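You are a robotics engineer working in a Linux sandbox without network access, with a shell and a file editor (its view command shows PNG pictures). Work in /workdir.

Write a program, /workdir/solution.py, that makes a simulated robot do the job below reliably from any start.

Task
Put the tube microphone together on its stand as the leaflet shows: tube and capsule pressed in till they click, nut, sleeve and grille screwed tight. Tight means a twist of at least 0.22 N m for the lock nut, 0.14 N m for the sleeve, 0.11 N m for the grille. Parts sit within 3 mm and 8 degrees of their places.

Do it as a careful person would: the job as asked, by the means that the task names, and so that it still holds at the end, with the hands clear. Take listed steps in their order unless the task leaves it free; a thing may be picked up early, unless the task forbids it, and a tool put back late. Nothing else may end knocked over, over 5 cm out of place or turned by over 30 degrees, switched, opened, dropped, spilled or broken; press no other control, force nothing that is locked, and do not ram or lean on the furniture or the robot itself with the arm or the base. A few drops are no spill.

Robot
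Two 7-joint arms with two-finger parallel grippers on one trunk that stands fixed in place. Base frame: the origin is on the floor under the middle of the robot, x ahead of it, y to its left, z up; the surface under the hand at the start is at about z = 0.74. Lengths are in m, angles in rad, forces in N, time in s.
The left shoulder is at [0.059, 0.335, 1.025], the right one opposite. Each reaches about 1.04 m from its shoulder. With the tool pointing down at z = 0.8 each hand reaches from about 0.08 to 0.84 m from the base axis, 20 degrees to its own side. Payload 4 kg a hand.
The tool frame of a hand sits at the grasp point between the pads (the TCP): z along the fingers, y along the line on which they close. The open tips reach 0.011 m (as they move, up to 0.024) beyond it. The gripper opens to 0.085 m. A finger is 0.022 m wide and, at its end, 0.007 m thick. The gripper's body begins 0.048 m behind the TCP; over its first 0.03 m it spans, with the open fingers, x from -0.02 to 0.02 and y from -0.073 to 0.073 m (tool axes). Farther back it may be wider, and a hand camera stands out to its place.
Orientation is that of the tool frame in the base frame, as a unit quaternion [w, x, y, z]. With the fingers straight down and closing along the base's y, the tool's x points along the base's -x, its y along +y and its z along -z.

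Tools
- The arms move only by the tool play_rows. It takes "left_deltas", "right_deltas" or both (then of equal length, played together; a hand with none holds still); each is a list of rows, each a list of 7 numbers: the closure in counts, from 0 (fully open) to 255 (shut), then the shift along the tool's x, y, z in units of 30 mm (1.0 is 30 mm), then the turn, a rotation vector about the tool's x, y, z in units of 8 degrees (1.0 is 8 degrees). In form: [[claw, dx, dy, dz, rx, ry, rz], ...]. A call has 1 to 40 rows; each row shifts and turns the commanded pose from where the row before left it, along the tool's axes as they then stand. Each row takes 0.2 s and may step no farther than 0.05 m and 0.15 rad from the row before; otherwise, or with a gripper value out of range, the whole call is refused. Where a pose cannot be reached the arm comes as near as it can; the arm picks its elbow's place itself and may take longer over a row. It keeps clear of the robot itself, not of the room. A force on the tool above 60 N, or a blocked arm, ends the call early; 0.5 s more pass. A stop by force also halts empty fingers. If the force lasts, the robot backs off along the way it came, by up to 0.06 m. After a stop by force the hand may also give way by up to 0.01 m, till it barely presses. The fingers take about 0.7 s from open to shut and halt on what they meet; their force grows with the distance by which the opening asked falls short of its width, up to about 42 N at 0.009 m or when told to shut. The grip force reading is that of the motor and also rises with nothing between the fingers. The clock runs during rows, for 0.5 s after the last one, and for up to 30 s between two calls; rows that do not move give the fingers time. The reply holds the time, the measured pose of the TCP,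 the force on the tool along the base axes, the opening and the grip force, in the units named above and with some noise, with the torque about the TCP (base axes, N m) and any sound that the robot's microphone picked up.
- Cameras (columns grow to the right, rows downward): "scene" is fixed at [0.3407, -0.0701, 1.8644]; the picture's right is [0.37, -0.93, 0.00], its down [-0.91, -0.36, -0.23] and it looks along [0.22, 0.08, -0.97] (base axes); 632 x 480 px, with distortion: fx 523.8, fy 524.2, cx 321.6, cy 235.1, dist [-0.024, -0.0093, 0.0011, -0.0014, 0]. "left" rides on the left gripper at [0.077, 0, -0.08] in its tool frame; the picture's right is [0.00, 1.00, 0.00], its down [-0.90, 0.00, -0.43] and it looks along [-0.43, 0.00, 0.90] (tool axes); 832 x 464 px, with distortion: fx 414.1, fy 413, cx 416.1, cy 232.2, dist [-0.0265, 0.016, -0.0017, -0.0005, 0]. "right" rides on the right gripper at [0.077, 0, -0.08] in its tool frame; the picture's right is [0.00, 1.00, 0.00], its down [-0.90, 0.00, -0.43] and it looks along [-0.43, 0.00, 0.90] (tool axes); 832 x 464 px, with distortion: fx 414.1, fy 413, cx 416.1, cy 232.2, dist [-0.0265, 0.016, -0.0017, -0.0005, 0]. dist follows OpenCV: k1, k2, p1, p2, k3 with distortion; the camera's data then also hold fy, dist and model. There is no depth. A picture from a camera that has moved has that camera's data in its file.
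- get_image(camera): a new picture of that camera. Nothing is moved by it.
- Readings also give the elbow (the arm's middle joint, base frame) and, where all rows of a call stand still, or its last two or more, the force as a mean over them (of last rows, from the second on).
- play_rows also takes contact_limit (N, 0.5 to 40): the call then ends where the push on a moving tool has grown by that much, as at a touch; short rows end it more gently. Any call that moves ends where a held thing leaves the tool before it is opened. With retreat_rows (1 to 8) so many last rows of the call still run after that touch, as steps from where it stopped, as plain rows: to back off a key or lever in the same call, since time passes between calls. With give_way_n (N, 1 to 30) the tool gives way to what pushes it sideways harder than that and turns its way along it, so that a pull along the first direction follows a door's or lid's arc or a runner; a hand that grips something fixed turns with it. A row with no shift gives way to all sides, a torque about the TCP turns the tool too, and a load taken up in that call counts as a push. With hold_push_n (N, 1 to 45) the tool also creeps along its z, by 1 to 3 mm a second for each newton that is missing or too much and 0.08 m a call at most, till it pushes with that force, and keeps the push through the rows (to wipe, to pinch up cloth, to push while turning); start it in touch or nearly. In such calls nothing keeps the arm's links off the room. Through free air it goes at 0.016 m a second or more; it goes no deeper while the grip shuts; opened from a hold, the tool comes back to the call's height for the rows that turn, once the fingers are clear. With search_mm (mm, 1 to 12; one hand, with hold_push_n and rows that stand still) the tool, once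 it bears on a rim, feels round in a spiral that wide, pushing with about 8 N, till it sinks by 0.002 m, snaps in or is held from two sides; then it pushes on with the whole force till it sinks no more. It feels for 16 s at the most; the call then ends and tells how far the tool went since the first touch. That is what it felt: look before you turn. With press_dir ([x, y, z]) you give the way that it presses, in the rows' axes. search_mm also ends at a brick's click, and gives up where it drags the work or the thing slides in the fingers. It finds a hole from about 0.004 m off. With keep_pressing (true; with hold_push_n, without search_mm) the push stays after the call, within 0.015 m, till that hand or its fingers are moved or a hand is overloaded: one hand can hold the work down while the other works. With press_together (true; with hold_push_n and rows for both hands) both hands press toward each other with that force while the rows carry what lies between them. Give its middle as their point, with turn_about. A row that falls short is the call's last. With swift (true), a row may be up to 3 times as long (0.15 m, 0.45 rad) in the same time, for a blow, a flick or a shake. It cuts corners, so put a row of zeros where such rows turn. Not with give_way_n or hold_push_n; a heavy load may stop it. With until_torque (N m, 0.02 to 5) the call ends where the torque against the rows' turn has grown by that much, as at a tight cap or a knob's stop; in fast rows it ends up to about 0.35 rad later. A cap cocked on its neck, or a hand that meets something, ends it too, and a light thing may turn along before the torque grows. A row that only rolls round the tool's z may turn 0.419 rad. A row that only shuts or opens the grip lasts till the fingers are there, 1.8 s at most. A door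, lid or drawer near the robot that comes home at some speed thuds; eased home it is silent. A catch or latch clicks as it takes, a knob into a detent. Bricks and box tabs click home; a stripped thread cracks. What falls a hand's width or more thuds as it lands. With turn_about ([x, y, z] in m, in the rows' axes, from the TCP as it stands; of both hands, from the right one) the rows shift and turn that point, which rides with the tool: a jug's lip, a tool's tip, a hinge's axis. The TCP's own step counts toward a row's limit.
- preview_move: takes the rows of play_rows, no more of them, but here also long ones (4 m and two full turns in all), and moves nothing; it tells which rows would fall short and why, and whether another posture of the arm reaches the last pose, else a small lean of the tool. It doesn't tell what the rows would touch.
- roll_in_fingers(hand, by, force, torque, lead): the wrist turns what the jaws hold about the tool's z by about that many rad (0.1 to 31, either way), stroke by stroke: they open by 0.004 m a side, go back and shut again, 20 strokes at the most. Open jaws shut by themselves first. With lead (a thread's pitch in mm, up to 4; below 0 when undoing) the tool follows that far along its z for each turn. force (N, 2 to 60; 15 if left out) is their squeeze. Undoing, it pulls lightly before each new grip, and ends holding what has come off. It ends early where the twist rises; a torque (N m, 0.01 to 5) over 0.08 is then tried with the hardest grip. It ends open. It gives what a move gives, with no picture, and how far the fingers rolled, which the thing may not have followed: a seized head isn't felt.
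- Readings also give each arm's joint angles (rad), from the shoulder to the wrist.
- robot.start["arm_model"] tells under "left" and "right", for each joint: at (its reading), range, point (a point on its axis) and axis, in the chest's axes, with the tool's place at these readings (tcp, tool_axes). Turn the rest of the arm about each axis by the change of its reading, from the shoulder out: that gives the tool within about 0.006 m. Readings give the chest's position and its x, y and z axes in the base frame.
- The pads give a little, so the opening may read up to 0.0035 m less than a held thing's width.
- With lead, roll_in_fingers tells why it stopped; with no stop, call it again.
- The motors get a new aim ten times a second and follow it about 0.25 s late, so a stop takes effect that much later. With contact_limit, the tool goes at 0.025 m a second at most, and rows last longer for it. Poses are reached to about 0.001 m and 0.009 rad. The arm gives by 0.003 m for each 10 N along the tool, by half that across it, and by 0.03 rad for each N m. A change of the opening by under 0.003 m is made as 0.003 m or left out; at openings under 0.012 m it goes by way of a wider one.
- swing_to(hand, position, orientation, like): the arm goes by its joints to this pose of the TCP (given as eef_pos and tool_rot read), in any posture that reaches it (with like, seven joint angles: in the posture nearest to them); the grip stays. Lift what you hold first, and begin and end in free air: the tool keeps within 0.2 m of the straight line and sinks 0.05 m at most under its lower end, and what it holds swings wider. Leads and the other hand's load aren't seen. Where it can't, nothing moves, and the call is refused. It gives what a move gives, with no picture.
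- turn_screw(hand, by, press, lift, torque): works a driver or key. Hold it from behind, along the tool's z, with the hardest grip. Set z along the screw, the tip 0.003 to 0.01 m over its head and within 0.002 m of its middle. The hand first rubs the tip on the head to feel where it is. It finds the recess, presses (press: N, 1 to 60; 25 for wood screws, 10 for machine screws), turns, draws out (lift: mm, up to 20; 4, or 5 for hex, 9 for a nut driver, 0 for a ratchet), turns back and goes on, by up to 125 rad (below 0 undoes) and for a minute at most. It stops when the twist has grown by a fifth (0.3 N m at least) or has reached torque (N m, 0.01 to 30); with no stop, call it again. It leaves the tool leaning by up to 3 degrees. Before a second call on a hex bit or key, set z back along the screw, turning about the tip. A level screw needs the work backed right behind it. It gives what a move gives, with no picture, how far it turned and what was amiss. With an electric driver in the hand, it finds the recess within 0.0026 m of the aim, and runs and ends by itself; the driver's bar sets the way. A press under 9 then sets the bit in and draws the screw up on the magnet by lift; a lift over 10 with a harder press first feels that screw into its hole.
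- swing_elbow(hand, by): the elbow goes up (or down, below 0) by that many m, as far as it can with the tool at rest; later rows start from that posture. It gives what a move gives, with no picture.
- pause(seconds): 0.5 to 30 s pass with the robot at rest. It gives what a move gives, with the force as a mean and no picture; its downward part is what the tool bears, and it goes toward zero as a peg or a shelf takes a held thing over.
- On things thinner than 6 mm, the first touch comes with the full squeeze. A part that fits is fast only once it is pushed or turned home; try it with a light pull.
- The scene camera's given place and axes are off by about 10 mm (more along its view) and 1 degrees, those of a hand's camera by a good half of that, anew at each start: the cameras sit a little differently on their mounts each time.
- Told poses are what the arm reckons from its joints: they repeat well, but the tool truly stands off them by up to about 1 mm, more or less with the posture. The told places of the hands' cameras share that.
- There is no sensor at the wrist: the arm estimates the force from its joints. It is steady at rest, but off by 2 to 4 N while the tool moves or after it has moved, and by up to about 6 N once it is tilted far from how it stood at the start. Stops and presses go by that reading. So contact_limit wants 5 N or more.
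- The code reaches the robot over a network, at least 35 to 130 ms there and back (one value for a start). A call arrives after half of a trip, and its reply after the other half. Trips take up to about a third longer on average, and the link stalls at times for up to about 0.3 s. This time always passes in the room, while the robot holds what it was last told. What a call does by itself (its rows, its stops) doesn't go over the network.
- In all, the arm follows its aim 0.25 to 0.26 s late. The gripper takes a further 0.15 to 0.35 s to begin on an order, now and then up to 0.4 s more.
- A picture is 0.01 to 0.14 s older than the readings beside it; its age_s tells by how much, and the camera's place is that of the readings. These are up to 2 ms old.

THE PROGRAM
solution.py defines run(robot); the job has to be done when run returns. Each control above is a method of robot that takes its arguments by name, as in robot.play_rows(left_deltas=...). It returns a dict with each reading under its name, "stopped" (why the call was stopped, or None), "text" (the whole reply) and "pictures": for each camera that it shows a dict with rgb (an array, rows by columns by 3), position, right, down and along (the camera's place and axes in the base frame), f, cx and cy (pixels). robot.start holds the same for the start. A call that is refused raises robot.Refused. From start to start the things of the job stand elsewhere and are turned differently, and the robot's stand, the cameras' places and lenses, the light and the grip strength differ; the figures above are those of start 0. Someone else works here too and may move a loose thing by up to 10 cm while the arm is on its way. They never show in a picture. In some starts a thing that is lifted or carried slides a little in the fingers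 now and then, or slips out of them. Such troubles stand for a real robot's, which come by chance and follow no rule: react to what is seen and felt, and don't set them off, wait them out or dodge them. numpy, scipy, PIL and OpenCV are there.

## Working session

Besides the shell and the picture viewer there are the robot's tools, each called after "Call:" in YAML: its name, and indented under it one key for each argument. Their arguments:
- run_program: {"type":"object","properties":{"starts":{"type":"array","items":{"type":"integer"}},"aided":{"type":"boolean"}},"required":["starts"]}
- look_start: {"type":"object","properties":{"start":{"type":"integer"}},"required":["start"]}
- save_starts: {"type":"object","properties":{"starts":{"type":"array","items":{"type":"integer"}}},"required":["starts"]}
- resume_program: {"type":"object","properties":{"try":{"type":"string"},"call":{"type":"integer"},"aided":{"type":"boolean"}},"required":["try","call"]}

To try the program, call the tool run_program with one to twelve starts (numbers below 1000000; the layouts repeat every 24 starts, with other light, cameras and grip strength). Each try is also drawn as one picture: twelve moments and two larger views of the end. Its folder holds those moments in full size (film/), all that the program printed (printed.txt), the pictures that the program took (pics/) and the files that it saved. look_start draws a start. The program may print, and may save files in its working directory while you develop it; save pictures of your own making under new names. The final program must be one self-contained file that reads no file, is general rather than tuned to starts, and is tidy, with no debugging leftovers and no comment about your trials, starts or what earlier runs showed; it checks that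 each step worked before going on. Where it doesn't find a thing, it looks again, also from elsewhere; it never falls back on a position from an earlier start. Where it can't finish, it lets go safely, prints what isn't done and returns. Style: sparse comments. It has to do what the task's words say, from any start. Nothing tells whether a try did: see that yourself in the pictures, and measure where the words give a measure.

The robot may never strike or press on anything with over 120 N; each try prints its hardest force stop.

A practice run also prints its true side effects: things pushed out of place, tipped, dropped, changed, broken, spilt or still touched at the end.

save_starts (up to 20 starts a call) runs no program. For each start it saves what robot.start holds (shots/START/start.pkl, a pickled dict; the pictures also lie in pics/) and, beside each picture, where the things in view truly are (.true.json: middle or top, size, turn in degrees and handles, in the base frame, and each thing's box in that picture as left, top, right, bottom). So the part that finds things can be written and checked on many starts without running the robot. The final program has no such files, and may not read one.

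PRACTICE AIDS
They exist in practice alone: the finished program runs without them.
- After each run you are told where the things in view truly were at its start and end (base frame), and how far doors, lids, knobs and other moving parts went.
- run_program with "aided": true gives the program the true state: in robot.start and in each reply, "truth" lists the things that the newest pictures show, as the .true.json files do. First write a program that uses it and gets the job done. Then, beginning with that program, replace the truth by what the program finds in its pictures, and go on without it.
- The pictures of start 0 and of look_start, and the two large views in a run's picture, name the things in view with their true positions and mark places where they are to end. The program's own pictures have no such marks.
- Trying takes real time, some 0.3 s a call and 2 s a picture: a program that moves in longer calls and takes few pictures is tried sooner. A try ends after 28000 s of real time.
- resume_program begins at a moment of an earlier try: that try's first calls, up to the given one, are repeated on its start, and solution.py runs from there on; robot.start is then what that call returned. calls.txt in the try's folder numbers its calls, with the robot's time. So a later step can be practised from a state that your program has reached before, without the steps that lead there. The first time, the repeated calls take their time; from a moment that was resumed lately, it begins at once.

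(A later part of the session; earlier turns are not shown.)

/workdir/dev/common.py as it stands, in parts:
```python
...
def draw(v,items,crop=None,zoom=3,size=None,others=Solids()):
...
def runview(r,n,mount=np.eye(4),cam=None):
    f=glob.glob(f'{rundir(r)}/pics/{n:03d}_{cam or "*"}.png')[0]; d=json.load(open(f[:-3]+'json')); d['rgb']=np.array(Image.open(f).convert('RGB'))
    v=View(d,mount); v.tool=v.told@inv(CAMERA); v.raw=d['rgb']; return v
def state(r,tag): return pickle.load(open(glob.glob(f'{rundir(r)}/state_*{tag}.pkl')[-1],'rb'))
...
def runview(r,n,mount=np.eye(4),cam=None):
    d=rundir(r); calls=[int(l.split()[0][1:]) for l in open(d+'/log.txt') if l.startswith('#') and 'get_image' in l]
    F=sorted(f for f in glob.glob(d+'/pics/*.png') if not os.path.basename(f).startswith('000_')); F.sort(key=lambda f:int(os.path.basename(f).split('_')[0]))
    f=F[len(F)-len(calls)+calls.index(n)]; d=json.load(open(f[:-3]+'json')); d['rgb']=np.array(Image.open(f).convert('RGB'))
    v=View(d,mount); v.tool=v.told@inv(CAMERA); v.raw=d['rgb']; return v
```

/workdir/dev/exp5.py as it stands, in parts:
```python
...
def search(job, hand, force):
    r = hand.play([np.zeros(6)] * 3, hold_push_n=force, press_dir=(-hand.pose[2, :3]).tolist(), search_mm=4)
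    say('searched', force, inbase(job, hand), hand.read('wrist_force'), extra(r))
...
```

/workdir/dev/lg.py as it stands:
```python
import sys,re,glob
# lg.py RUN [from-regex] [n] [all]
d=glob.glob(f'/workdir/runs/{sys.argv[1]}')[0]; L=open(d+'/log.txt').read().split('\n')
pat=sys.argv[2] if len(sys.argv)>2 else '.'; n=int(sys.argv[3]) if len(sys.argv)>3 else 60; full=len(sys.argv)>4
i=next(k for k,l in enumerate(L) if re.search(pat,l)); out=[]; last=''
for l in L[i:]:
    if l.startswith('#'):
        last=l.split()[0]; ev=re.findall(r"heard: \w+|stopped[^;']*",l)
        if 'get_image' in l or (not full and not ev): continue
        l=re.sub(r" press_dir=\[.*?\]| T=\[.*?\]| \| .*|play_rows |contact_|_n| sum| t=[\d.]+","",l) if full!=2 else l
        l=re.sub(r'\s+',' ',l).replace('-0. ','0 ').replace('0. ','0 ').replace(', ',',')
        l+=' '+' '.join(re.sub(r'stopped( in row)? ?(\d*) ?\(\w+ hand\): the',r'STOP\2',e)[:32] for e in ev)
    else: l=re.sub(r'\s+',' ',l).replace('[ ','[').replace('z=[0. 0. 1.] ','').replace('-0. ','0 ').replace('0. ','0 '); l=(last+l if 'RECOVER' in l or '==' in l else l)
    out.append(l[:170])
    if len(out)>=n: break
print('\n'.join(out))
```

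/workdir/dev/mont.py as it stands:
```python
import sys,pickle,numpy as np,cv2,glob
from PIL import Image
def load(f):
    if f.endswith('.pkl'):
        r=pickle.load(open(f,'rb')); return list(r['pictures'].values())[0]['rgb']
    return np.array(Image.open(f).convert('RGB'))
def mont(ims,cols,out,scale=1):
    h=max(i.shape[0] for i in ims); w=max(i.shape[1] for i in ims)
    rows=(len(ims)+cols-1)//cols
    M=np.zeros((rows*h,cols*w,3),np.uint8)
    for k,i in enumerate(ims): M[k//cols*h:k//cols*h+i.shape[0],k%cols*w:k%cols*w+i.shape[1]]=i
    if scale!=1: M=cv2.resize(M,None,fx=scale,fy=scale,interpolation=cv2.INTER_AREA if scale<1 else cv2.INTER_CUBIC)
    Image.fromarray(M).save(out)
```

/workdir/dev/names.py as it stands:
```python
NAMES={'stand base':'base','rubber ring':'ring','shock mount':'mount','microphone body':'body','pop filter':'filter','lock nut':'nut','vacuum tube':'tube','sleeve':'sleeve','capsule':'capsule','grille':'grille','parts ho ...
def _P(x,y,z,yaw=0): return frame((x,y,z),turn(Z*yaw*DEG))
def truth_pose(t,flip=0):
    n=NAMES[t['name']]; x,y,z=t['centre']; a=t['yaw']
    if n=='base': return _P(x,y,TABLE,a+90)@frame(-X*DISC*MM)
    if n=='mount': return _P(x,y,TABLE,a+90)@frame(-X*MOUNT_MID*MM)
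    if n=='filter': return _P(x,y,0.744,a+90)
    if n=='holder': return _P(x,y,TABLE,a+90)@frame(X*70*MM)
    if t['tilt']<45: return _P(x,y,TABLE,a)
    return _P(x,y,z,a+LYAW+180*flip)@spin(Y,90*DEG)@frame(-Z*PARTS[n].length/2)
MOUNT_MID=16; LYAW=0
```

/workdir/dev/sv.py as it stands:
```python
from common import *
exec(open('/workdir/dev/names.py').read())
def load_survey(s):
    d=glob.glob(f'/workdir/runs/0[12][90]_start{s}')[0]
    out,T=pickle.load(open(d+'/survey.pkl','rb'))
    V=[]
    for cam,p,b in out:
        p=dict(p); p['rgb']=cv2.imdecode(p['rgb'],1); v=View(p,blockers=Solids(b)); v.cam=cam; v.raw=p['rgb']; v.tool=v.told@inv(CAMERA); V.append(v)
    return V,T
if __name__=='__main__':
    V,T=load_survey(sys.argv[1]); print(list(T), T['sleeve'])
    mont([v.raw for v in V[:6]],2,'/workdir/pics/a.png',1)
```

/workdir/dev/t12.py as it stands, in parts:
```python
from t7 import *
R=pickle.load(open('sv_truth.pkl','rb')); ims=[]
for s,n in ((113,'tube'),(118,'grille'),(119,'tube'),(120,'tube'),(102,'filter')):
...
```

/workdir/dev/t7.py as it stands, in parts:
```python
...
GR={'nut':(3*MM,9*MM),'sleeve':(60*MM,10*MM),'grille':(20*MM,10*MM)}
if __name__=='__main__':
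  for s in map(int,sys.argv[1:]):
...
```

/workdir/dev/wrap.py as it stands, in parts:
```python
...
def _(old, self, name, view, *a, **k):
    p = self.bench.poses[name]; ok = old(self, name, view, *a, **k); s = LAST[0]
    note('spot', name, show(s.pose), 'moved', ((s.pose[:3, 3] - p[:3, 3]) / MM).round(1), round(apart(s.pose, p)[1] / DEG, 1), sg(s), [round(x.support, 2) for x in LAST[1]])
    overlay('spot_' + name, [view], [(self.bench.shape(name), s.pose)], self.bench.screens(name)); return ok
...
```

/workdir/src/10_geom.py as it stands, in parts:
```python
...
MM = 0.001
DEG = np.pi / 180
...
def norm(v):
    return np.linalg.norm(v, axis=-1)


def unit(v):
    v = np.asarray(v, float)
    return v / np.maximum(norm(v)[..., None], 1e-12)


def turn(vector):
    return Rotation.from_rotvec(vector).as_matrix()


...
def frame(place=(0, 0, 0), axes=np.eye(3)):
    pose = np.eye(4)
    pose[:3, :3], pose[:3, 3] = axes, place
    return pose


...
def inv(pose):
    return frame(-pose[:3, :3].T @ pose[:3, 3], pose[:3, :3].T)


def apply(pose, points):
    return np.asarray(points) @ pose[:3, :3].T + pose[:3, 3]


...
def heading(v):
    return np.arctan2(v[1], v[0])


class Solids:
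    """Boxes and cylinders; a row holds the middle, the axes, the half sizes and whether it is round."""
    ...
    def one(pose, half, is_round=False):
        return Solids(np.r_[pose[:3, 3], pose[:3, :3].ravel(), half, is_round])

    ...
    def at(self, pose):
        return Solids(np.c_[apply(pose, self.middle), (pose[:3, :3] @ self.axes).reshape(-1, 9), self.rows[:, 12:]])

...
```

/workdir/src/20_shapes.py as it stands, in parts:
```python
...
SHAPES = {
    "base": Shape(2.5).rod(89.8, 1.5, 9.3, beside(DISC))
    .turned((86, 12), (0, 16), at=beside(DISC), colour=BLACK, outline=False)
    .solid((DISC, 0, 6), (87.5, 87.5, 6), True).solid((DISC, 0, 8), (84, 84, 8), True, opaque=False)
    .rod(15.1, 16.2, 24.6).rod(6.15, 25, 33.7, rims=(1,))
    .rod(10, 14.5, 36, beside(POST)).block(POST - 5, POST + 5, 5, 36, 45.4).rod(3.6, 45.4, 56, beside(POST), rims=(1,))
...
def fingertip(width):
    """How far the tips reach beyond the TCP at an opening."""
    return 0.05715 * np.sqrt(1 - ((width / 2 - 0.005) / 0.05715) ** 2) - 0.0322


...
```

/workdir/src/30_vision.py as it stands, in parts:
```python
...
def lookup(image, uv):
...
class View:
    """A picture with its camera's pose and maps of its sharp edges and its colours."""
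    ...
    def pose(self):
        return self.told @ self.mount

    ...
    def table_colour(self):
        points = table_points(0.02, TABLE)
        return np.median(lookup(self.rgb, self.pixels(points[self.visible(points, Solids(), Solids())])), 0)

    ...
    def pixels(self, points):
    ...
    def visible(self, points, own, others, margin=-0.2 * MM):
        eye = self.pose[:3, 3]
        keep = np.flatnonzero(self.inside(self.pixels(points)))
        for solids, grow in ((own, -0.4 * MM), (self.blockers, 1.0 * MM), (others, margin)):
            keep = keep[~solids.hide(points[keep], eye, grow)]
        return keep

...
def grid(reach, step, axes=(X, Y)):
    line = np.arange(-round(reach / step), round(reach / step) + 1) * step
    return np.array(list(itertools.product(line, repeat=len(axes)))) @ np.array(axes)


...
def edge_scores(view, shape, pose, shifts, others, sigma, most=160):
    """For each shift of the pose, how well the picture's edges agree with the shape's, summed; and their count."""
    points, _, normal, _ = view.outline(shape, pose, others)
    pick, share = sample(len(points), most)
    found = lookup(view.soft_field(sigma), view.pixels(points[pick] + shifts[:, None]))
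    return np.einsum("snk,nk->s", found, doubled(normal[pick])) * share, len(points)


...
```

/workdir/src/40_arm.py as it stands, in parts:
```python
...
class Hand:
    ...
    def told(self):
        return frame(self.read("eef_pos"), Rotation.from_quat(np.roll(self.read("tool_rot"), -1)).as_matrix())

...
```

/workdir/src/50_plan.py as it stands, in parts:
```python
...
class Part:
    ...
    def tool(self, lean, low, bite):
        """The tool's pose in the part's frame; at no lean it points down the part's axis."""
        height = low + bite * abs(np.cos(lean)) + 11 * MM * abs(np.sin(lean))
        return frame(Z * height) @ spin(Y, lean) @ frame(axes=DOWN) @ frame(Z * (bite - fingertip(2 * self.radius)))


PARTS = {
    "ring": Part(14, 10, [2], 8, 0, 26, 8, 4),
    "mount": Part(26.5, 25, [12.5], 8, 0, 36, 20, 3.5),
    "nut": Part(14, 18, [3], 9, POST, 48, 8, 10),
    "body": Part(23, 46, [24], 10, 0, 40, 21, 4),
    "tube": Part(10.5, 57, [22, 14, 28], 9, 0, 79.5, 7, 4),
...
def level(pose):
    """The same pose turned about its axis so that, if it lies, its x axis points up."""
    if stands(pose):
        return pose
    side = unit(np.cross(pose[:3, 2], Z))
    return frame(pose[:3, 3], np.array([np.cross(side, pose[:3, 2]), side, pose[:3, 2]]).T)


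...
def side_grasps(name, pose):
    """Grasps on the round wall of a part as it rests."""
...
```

View /workdir/runs/022_start18/film.png

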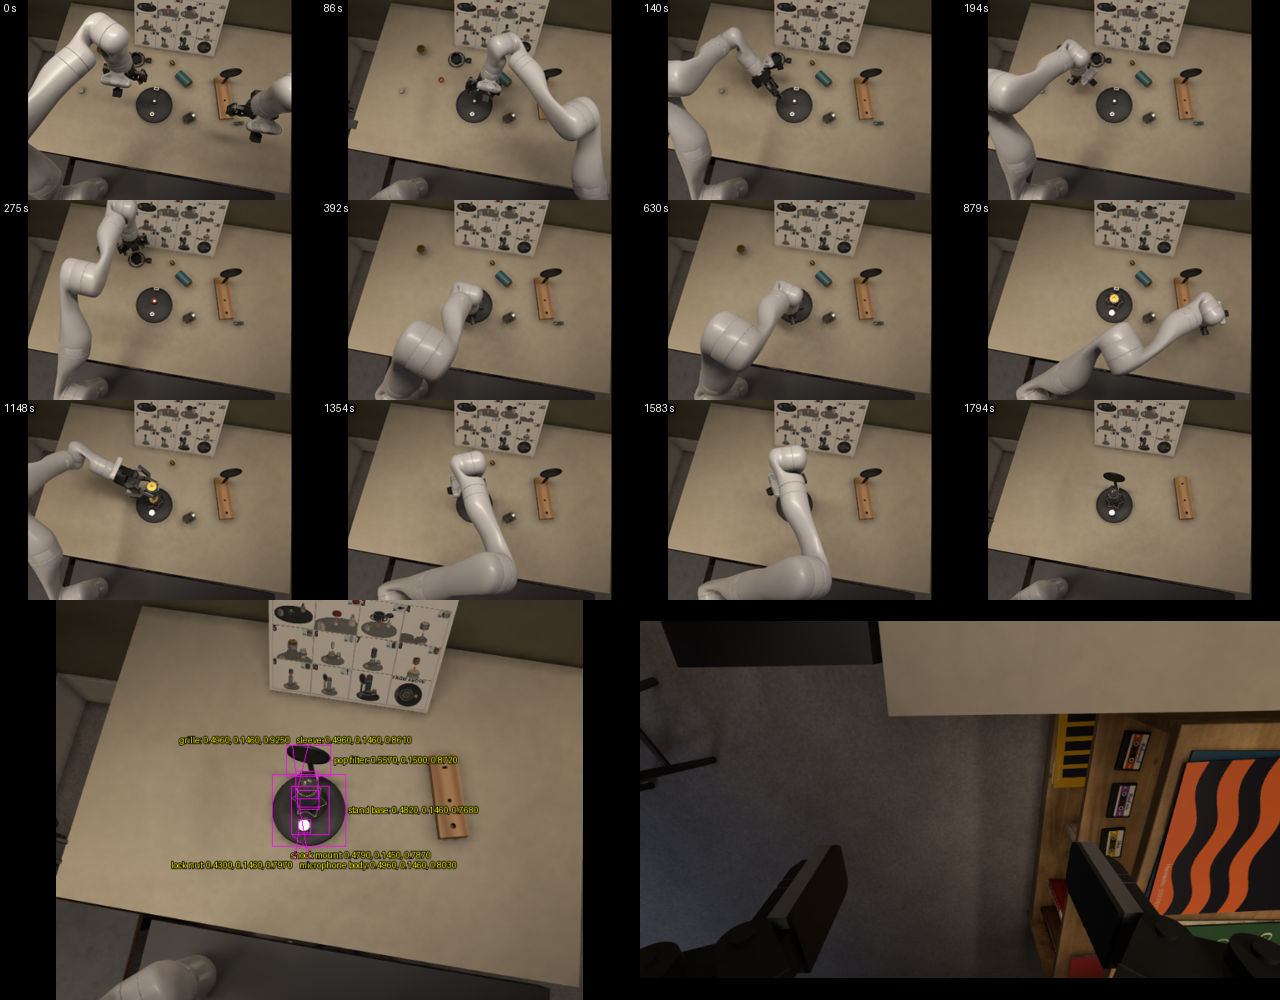

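```bash
cd /workdir && sed -i 's/\[round(x.support, 2) for x in LAST\[1\]\]/np.round([x.support for x in LAST[1]], 2)/' dev/wrap.py && python3 dev/lg.py 022_start18 "^#245" 400 | grep -v "^ hunt\|^ base moved\|^ stroke 0 \[3.14.*False" | sed 's/np.float64//g; s/ stopped.*//; s/pos=.*F=/F=/' | cut -c1-130 | head -120
```

```text
#245 38 rows claw 135 [0 0 0 0 0 0.] hold_push=12 until_torque=0.29 F=[0.2,-1.2,-0.9] w=0.0276 g=42.9 STOP8 torque grew by the amo
 stroke 0 [3.14 0.05 12. 0.29] -> 0.01 True
#248 38 rows claw 135 [0 0 0 0 0 0.] hold_push=12 until_torque=0.29 F=[-1.3,-1.7,-1.2] w=0.0276 g=42.8 STOP8 torque grew by the am
 stroke 0 [3.14 0.05 12. 0.29] -> -0.0 True
 seated nut [-0.2 -0.4 1.3] z=[0 -0.001 1. ] hx=-0.0 sup 0.34 col 0.95 1 False
#252 == body real 732s
 plan body 1.3 left (-20, 0) direct open 70 1s
 spot body [722.3 466.5 740 ] z=[0 0 1.] hx=0.0 moved [-0.2 0.1 0 ] 0.0 sup 0.40 col 0.92 [(0.4), (0.34)]
 plan body 1.2 left (-20, 0) direct open 70 1s
 spot body [722. 466.6 739.9] z=[0 0 1.] hx=0.0 moved [-0.3 0.1 -0.1] 0.0 sup 0.40 col 0.94 [(0.4)]
 held body slid [-0.4 -0.2 -0.1] turned [0.1 0 0 ] sup [0.53 0.52]
 held body slid [0.1 0 -0.2] turned [0 0.1 0 ] sup [0.48 0.49]
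 held body slid [0.1 0 -0.1] turned [0 0.1 0 ] sup [0.51 0.51]
#269 21 rows claw 153 [ 0.34 0 0.94 0 0 0 ] limit=6 F=[-1.4,-1.0,0.5] w=0.0452 g=42.4 STOP20 force on the tool changed
 lowered body 1.1
 seated body [-0.4 0.1 0.9] z=[-0.002 0.001 1. ] hx=-0.0 sup 0.38 col 0.94 1 False
#273 == tube real 767s
 plan tube 1.8 left (-75, 1) direct open 35 1s
 spot tube [450.7 -246.2 750.5] z=[0.274 -0.962 0 ] hx=107.3 moved [-12.9 48.2 0.8] 179.5 sup 0.09 col 0.91 NO [(0.06), (0.06), (0
#277 RECOVER it is not where it was
#280 == tube real 778s
 plan tube 1.7 left (-75, 1) direct open 35 1s
 spot tube [466.1 -296.9 750.3] z=[-0.307 0.952 0 ] hx=104.6 moved [0.9 -1.5 0 ] 0.6 sup 0.10 col 0.94 NO [(0.1), (0.09), (0.08)]
#292 RECOVER it is not where it was
#295 == tube real 808s
 plan tube 1.9 left (-75, 1) direct open 45 1s
 spot tube [465.8 -296.8 750.4] z=[-0.307 0.952 0 ] hx=-70.9 moved [-4.1 -3.2 0.2] 1.3 sup 0.11 col 0.95 [(0.11), (0.06), (0.09)]
 spot holder [639.7 -169.7 739.2] z=[0 0 1.] hx=13.3 moved [1.7 -1.6 0.4] 0.1 sup 0.46 col 0.96 [(0.46)]
 plan tube 1.4 left (-75, 1) direct open 29 0s
 spot tube [465.7 -296.7 750.2] z=[-0.297 0.955 0 ] hx=-71.2 moved [-0.2 0.1 -0.2] 0.6 sup 0.10 col 0.95 NO [(0.1)]
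#325 RECOVER it is not where it was
#328 == tube real 874s
 plan tube 1.8 left (-75, 1) direct open 35 1s
 spot tube [465.9 -296.8 750.5] z=[-0.308 0.952 0 ] hx=-72.5 moved [1.6 -1.2 0.1] 2.5 sup 0.13 col 0.94 [(0.13), (0.12), (0.1)]
 spot holder [639.9 -169.9 739.4] z=[0 0 1.] hx=13.3 moved [0.1 -0.1 0.2] 0.0 sup 0.47 col 0.96 [(0.47)]
 plan tube 1.4 left (-75, 1) direct open 29 0s
 spot tube [465.4 -295.9 750.7] z=[-0.289 0.957 0 ] hx=-72.6 moved [-0.5 0.9 0.1] 1.1 sup 0.13 col 0.93 [(0.13)]
 held tube slid [-1. 0.1 3.4] turned [0 0 0.] sup [0.09 0.11]
 held tube slid [3.8 -0.1 -10.3] turned [0 16.5 -0.1] sup [0.07 0.11]
 held tube slid [-5.2 0.1 5.9] turned [0 0 -0.2] sup [0.14 0.16]
#357 11 rows claw 228 [ 0.53 0 -0.02 0 0 0 ] limit=6 F=[1.4,2.3,1.9] w=0.0204 g=43.0 STOP5 force on the tool changed 
 lowered tube 7.0
 held tube slid [0.1 0 -0.3] turned [0 0 -0.1] sup [0.15 0.16]
#359 9 rows claw 228 [ 0.43 0 0 0.02 0 -0.02] limit=9 F=[1.9,3.2,1.8] w=0.0204 g=43.4 STOP6 force on the tool changed 
 lowered tube 5.2
 held tube slid [3.2 -0.2 -2.1] turned [0 0 -0.1] sup [0.13 0.15]
 held tube slid [-2.9 0.1 -0.4] turned [0 3.7 0 ] sup [0.14 0.17]
 held tube slid [-7. 0.1 -14.2] turned [0.1 20.9 0.3] sup [0.15 0.17]
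#368 4 rows claw 228 [ 0.69 0.01 0.18 -0.01 -2.61 -0.04] limit=10 F=[1.5,3.3,2.5] w=0.0204 g=42.7 STOP3 force on the tool changed 
#368 RECOVER the left hand did not get to its place:
 held tube slid [-1.4 0 -5.1] turned [0 0 0.1] sup [0.26 0.23]
#375 36 rows claw 228 [-0.46 -0.01 1.72 -0.03 -0.01 0 ] limit=6 F=[0.2,-1.9,-0.5] w=0.0204 g=42.9 STOP36 force on the tool changed
 lowered tube 0.3
#378 == tube real 995s
 plan tube 0.4 left (-75, 0) direct open 45 0s
 spot tube [657.5 279.8 750.4] z=[-1. -0.009 0 ] hx=0.0 moved [-1. -0.2 -0.1] 0.5 sup 0.09 col 0.93 NO [(0.08), (0.06), (0.09)]
#381 RECOVER it is not where it was
#383 == tube real 1001s
 plan tube 0.8 left (75, 0) direct open 45 0s
 spot tube [657.5 279.1 750.3] z=[-1. -0.002 0 ] hx=177.0 moved [-0.1 0.3 -0.1] 0.1 sup 0.25 col 0.88 [(0.25), (0.19), (0.21)]
 plan tube 0.6 left (75, 0) direct open 45 0s
 spot tube [657.9 278.9 750.4] z=[-1. -0.004 0 ] hx=-179.9 moved [0.4 -0.1 0.1] 0.1 sup 0.23 col 0.88 [(0.23)]
 held tube slid [-0.3 -0.2 0.6] turned [0 0 0.1] sup [0.24 0.18]
 held tube slid [-0.4 -0.1 0.5] turned [0 0 0.1] sup [0.18 0.21]
 held tube slid [0.1 0.1 -0.1] turned [0 0 0.] sup [0.17 0.17]
#420 11 rows claw 228 [-0.51 0 0.14 0 0 0 ] limit=6 F=[1.2,3.1,1.5] w=0.0204 g=43.2 STOP11 force on the tool changed
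 lowered tube -0.8
#421 21 rows claw 228 [-0.67 0 0.18 0 0 0 ] limit=25 F=[1.0,2.9,1.9] w=0.0204 g=42.5 heard: snap STOP15 force on the tool changed
 seated tube [-0.2 0 -1.1] z=[0 0.001 1. ] hx=0.0 sup 0.30 col 0.86 1 False
#425 == sleeve real 1098s
 plan sleeve 0.6 left (75, 0) direct open 70 0s
 spot sleeve [659.1 55.6 762.4] z=[-0.604 -0.797 0 ] hx=54.3 moved [3.5 -2.5 -0.7] 0.1 sup 0.36 col 0.99 [(0.36), (0.28), (0.17)]
 plan sleeve 0.6 left (75, 0) direct open 70 0s
 spot sleeve [658.8 55.6 762.1] z=[-0.604 -0.797 0 ] hx=53.6 moved [-0.3 0 -0.3] 0.0 sup 0.35 col 0.98 [(0.35)]
 held sleeve slid [0.4 -0.1 -0.9] turned [0 0 0.] sup [0.55 0.46]
 held sleeve slid [0 0.2 0 ] turned [0 0 -0.1] sup [0.57 0.37]
 held sleeve slid [0 0 -0.2] turned [0 -0.1 0 ] sup [0.55 0.41]
#445 38 rows claw 153 [-2.13 0.01 0.56 0 0 0 ] limit=6 F=[0.9,3.0,2.2] w=0.0456 g=42.9 STOP35 force on the tool changed
 lowered sleeve 3.7
 seated sleeve [0 0.9 3.1] z=[-0.002 0.004 1. ] hx=-0.0 sup 0.48 col 0.87 1 False
 stroke 0 [20.42 0.3 13. 0.16] -> 4.8 False
#461 35 rows claw 81 [0 0 0 0 0 0.] hold_push=13.0 until_torque=0.16 F=[0.2,-0.9,-0.7] w=0.0456 g=43.3 STOP8 torque grew by the am
 stroke 0 [15.62 0.3 13. 0.16] -> 0.39 True
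#479 35 rows claw 81 [0 0 0 0 0 0.] hold_push=13.0 until_torque=0.16 F=[-0.3,-1.4,-2.6] w=0.0452 g=43.3 STOP13 torque grew by the 
 stroke 0 [10.21 0.3 13. 0.16] -> 1.79 True
#485 38 rows claw 81 [0 0 0 0 0 0.] hold_push=24 until_torque=0.19 F=[-0.4,-1.0,-2.7] w=0.0584 g=0.1 STOP38 torque grew by the amo
#490 38 rows claw 81 [0 0 0 0 0 0.] hold_push=24 until_torque=0.19 F=[-1.1,-1.2,0.0] w=0.0456 g=42.9 STOP29 torque grew by the amo
 stroke 0 [3.14 0.05 24. 0.19] -> 1.09 True
#498 38 rows claw 81 [0 0 0 0 0 0.] hold_push=24 until_torque=0.19 F=[-0.7,0.0,1.1] w=0.0452 g=42.8 STOP12 torque grew by the amou
 stroke 0 [3.14 0.05 24. 0.19] -> 0.18 True
 seated sleeve [-0.7 0.2 1.1] z=[-0.004 0.006 1. ] hx=0.0 sup 0.44 col 0.93 1 False
#502 == capsule real 1400s
 plan capsule 1.4 left (-60, 0) direct open 48 1s
 spot capsule [726.9 104.3 751.4] z=[-0.748 -0.663 0 ] hx=-139.6 moved [2.5 -3.9 -0.1] 0.1 sup 0.23 col 0.88 [(0.23), (0.09), (0.2
 plan capsule 1.2 left (-60, 0) direct open 48 1s
 spot capsule [726.8 104.5 751.5] z=[-0.751 -0.66 0 ] hx=-140.3 moved [-0.1 0.3 0.1] 0.2 sup 0.28 col 0.87 [(0.28)]
 held capsule slid [-0.1 -0.1 0.4] turned [0 0 -0.1] sup [0.2 0.21]
 held capsule slid [0 -0.1 0 ] turned [0 0 -0.1] sup [0.22 0.23]
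 held capsule slid [-11.4 0 -4.2] turned [0 -13.3 0 ] sup [0.17 0.26]
#522 3 rows claw 219 [ 0.42 -0.01 0.4 0 1.66 0 ] limit=10 F=[-1.4,0.9,-2.0] w=0.024 g=42.7 STOP3 force on the tool changed 
#522 RECOVER the left hand did not get to its place:
 held capsule slid [8.3 0 7.2] turned [0 0 -0.] sup [0.13 0.1 ]
 lowered capsule -4.6
#530 == capsule real 1452s
 plan capsule 1.2 left (-60, 0) direct open 48 1s
 spot capsule [573.1 -35.3 752. ] z=[-0.005 1. 0 ] hx=-100.2 moved [3.1 -0.8 0 ] 0.3 sup 0.17 col 0.84 [(0.17), (0.1), (0.14)]
 plan capsule 1.2 left (-60, 0) direct open 48 0s
 spot capsule [573.1 -35.2 752.1] z=[-0.004 1. 0 ] hx=-103.8 moved [0 0.1 0.1] 0.0 sup 0.19 col 0.86 [(0.19)]
 held capsule slid [-0.2 -0.2 0.4] turned [0 0 -0.1] sup [0.21 0.22]
 held capsule slid [-0.2 0 0.3] turned [0 0 -0.] sup [0.23 0.21]
 held capsule slid [0.1 0 -0.1] turned [0 0 -0.] sup [0.21 0.2 ]
#552 11 rows claw 219 [ 0.43 0 0.25 0 0 0 ] limit=6 F=[-0.5,3.0,2.1] w=0.024 g=42.0 STOP9 force on the tool changed 
 lowered capsule 1.9
#553 21 rows claw 219 [0.6 0 0.35 0 0 0 ] limit=25 F=[0.2,1.7,0.8] w=0.024 g=41.9 heard: snap STOP17 force on the tool changed
 seated capsule [-0.1 0.1 0.7] z=[0 0.003 1. ] hx=0.0 sup 0.22 col 0.89 1 False
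#557 == grille real 1495s
 plan grille 0.7 left (-75, 0) direct open 70 0s
 spot grille [458.4 -50.5 762.5] z=[-0.592 0.806 0 ] hx=-49.2 moved [2.8 -1.9 -0.5] 0.2 sup 0.25 col 0.79 [(0.25), (0.18), (0.22)]
 plan grille 0.5 left (-75, 0) direct open 70 0s
 spot grille [458.1 -50.1 762.1] z=[-0.592 0.806 0 ] hx=-52.7 moved [-0.3 0.4 -0.4] 0.0 sup 0.31 col 0.81 [(0.31)]
```

```bash
cd /workdir && cat > dev/ovs.py <<'E'
import sys,glob,re,cv2,numpy as np
# ovs.py RUN regex [first call] [count] [cols] [size]
d=glob.glob(f'/workdir/runs/{sys.argv[1]}')[0]; a=sys.argv
lo=int(a[3]) if len(a)>3 else 0; n=int(a[4]) if len(a)>4 else 8; c=int(a[5]) if len(a)>5 else 4; sz=int(a[6]) if len(a)>6 else 320
F=[f for f in sorted(glob.glob(d+'/ov_*.jpg')) if re.search(a[2],f.split('/')[-1]) and int(f.split('/')[-1].split('_')[1])>=lo][:n]
I=[cv2.resize(cv2.imread(f),(sz,sz),interpolation=cv2.INTER_AREA) for f in F]; I+=[I[0]*0]*(-len(I)%c)
cv2.imwrite('/workdir/pics/a.png',np.vstack([np.hstack(I[i:i+c]) for i in range(0,len(I),c)]))
E
python3 dev/ovs.py 022_start18 "tube|held_caps" 270 24 6 250
```

```text
(no output)
```

View /workdir/pics/a.png

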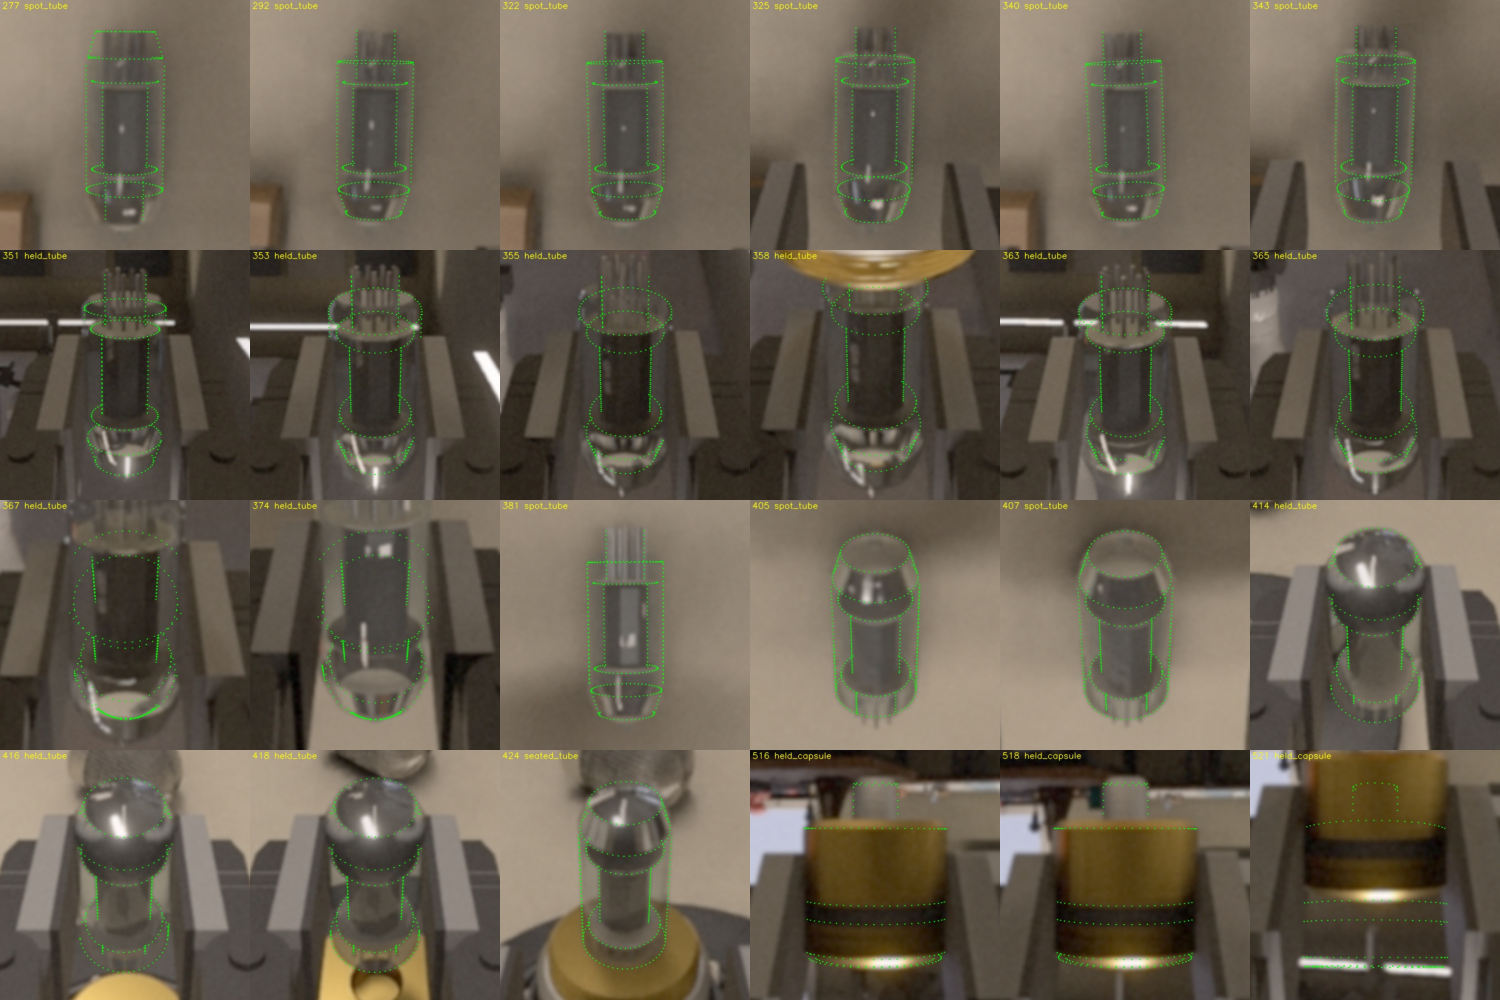

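```bash
cd /workdir/dev && cat > t13.py <<'E'
from common import *
S=state('022_start18','tube'); mount=S['hands'][0]['mount']
def nominal(name,key):
    g=[g for g in side_grasps(name,PARTS[name].lying) if g.key==key][0]; return inv(g.tool)
def half(v):
    d=dict(rgb=cv2.resize(v.raw.astype(np.float32),None,fx=.5,fy=.5,interpolation=cv2.INTER_AREA),position=v.told[:3,3],right=v.told[:3,0],down=v.told[:3,1],along=v.told[:3,2],f=v.focal[0]/2,fy=v.focal[1]/2,cx=(v.centre[0]-.5)/2,cy=(v.centre[1]-.5)/2,dist=v.lens)
    return View(d,v.mount,v.blockers)
def fingers(v,w):
    h,tip=w/2,fingertip(w); s=Solids()
    for side in (1,-1):
        s+=Solids.one(frame((0, side * (h + 0.0035), tip - 0.0188)), (0.011, 0.0035, 0.0188))+Solids.one(frame((0, side * (h + 0.008), tip - 0.027)), (0.008, 0.007, 0.014))
    return s.at(v.tool)
CASES=[(n,'tube',(-75,1),.0204) for n in (351,353,355,358)]+[(n,'tube',(75,0),.0204) for n in (414,416,418)]+[(n,'capsule',(-60,0),.024) for n in (516,518,521,526)]
if __name__=='__main__':
  ims=[];maps=[]
  for n,name,key,w in CASES:
    try: v=runview('022_start18',n,mount)
    except ValueError: print('no',n); continue
    v.blockers=fingers(v,w); p=v.tool@nominal(name,key)
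    ims.append(draw(v,[(SHAPES[name],p)],crop=(316,90,200,300),zoom=1.1)); row=[]
    for vv,sg in ((v,1.5),(half(v),1.0)):
        sh=grid(12*MM,.6*MM,v.tool[:3,[0,2]].T); sc,c=edge_scores(vv,SHAPES[name],p,sh,Solids(),sg,400); sc=(sc/(c+10)).reshape(41,41)
        k=np.unravel_index(sc.argmax(),sc.shape); print(n,name,'peak',(np.array(k)-20)*.6,round(sc.max(),3),'at0',round(sc[19:22,19:22].max(),3),end=' | ')
        row.append(cv2.applyColorMap(cv2.resize((np.clip(sc/sc.max(),0,1)*255).astype(np.uint8),(110,110),interpolation=0),cv2.COLORMAP_JET)[...,::-1])
    print(); ims[-1]=np.vstack([ims[-1],np.hstack(row)])
  mont(ims,6,'/workdir/pics/a.png',1)
E
grep -n "^#52[3-9]" ../runs/022_start18/log.txt | cut -c1-60; python3 t13.py
```

```text
781:#523 play_rows 2 rows claw 219 sum [-0.89  0.02 -0.8   0
782:#524 swing_to left t=1402.9 pos=[0.5334, 0.0774, 0.9467]
783:#525 swing_to left t=1407.4 pos=[0.5695, -0.0043, 0.8188
784:#526 get_image left
786:#527 play_rows 35 rows claw 219 sum [-0.84 -0.01  1.5  -
788:#528 play_rows 1 rows claw 141 sum [0. 0. 0. 0. 0. 0.] t
789:#529 play_rows 3 rows claw 141 sum [ 0.03  0.01 -1.64 -0
351 tube peak [-1.2  4.2] 0.154 at0 0.092 | 351 tube peak [3. 0.] 0.158 at0 0.111 | 
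353 tube peak [ 3.6 -0.6] 0.173 at0 0.096 | 353 tube peak [ 3.6 -0.6] 0.184 at0 0.119 | 
355 tube peak [-1.2  4.2] 0.209 at0 0.129 | 355 tube peak [-3.   6.6] 0.236 at0 0.167 | 
358 tube peak [-6. 12.] 0.221 at0 0.143 | 358 tube peak [-3.   6.6] 0.214 at0 0.153 | 
414 tube peak [-1.2  1.8] 0.385 at0 0.378 | 414 tube peak [-2.4  3.6] 0.407 at0 0.395 | 
416 tube peak [-1.8  2.4] 0.307 at0 0.302 | 416 tube peak [ 7.8 -3. ] 0.285 at0 0.256 | 
418 tube peak [-1.2  1.8] 0.324 at0 0.318 | 418 tube peak [-1.2  1.8] 0.254 at0 0.249 | 
516 capsule peak [-0.6  1.2] 0.335 at0 0.333 | 516 capsule peak [ 1.8 -1.8] 0.299 at0 0.294 | 
518 capsule peak [0.  0.6] 0.344 at0 0.344 | 518 capsule peak [ 1.2 -0.6] 0.333 at0 0.328 | 
521 capsule peak [ 2.4 -2.4] 0.328 at0 0.308 | 521 capsule peak [ 1.2 -0.6] 0.328 at0 0.322 | 
526 capsule peak [ 2.4 -2.4] 0.295 at0 0.274 | 526 capsule peak [ 3. -3.] 0.326 at0 0.299 | 
```

View /workdir/pics/a.png

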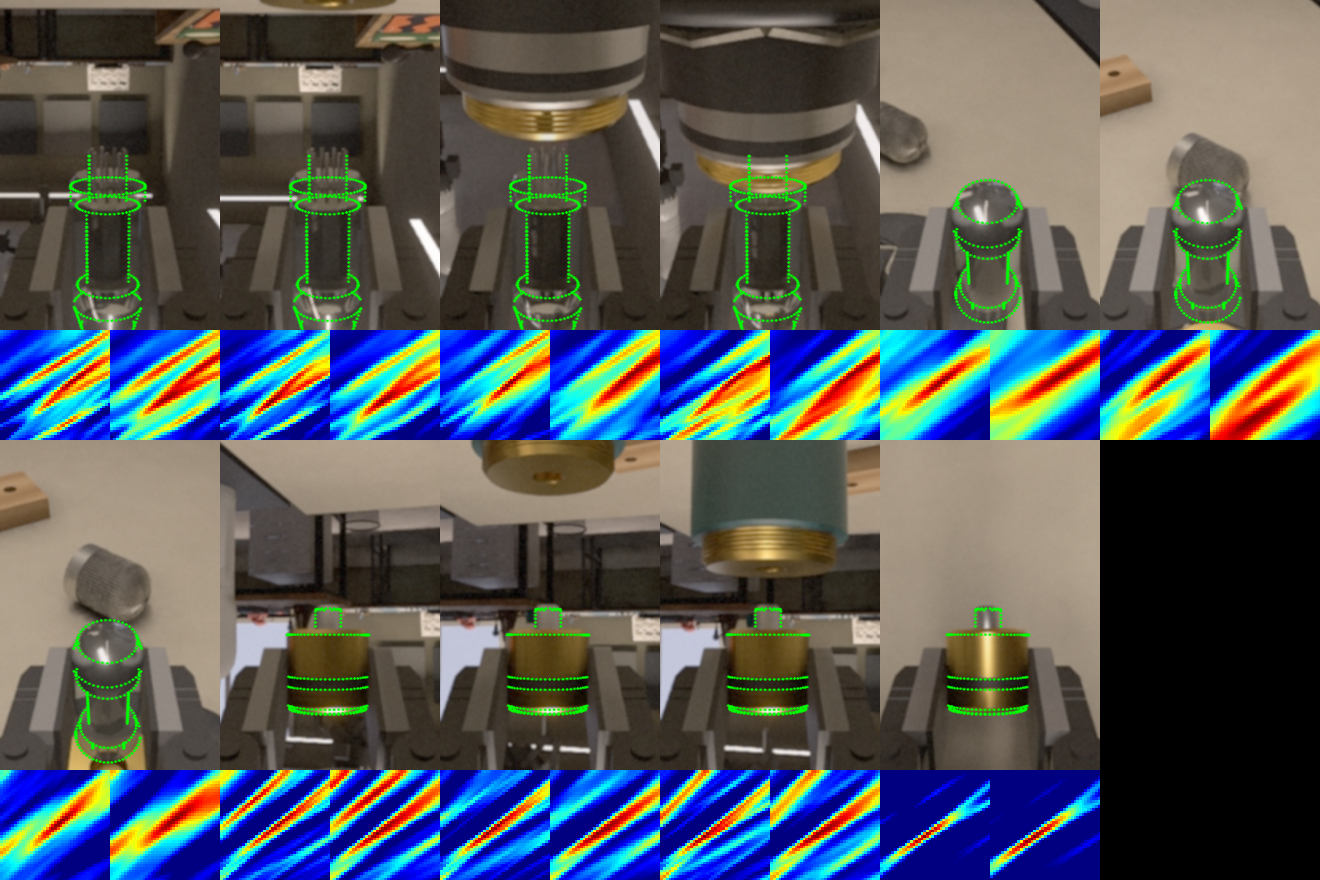

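```bash
cd /workdir/dev && cat > t14.py <<'E'
from sv import *
R=pickle.load(open('sv_truth.pkl','rb'))
def rect(v,p):
    a=p[:3,2]; side=unit(np.cross(a,v.pose[:3,3]-apply(p,Z*.028)))
    z,y=np.meshgrid(np.arange(62,-8,-.5)*MM,np.arange(-17,17,.5)*MM,indexing='ij')
    return lookup(v.rgb,v.pixels(p[:3,3]+z[...,None]*a+y[...,None]*side))
def cases():
    S=state('022_start18','tube'); mount=S['hands'][0]['mount']; out=[]
    def lp(x,y,ax): return level(frame((x*MM,y*MM,.7505),turn(Z*heading(ax))@turn(Y*90*DEG)))
    for n,p in [(n,lp(465.8,-296.8,(-.3,.953))) for n in (277,292,322,325,340,343)]+[(n,lp(657.6,279.2,(-1,-.003))) for n in (381,405,407)]:
        v=runview('022_start18',n,mount); v.table=S['hands'][0]['table']; out.append((n,v,p))
    for s in range(100,124):
        V,T=load_survey(s); V=V[:6]; mounts,poses=R[s]; p=poses['tube']
        for v in V: v.mount=mounts[v.cam]; v.table=v.table_colour()
        c=apply(p,Z*.028); V=[v for v in V if len(v.visible(c+grid(.03,.03),Solids(),Solids()))==9]
        if V: out.append((s,min(V,key=lambda v:norm(v.pose[:3,3]-c)),p))
    return out
if __name__=='__main__':
    ims=[]
    for n,v,p in cases():
        r=rect(v,p); r=np.clip(r/np.median(r)*150,0,255).astype(np.uint8); r=cv2.resize(r,None,fx=1.6,fy=1.6,interpolation=cv2.INTER_CUBIC); cv2.putText(r,str(n),(2,12),0,.4,(255,255,0),1); ims.append(r)
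    mont(ims,11,'/workdir/pics/a.png',1)
E
python3 t14.py
```

```text
(no output)
```

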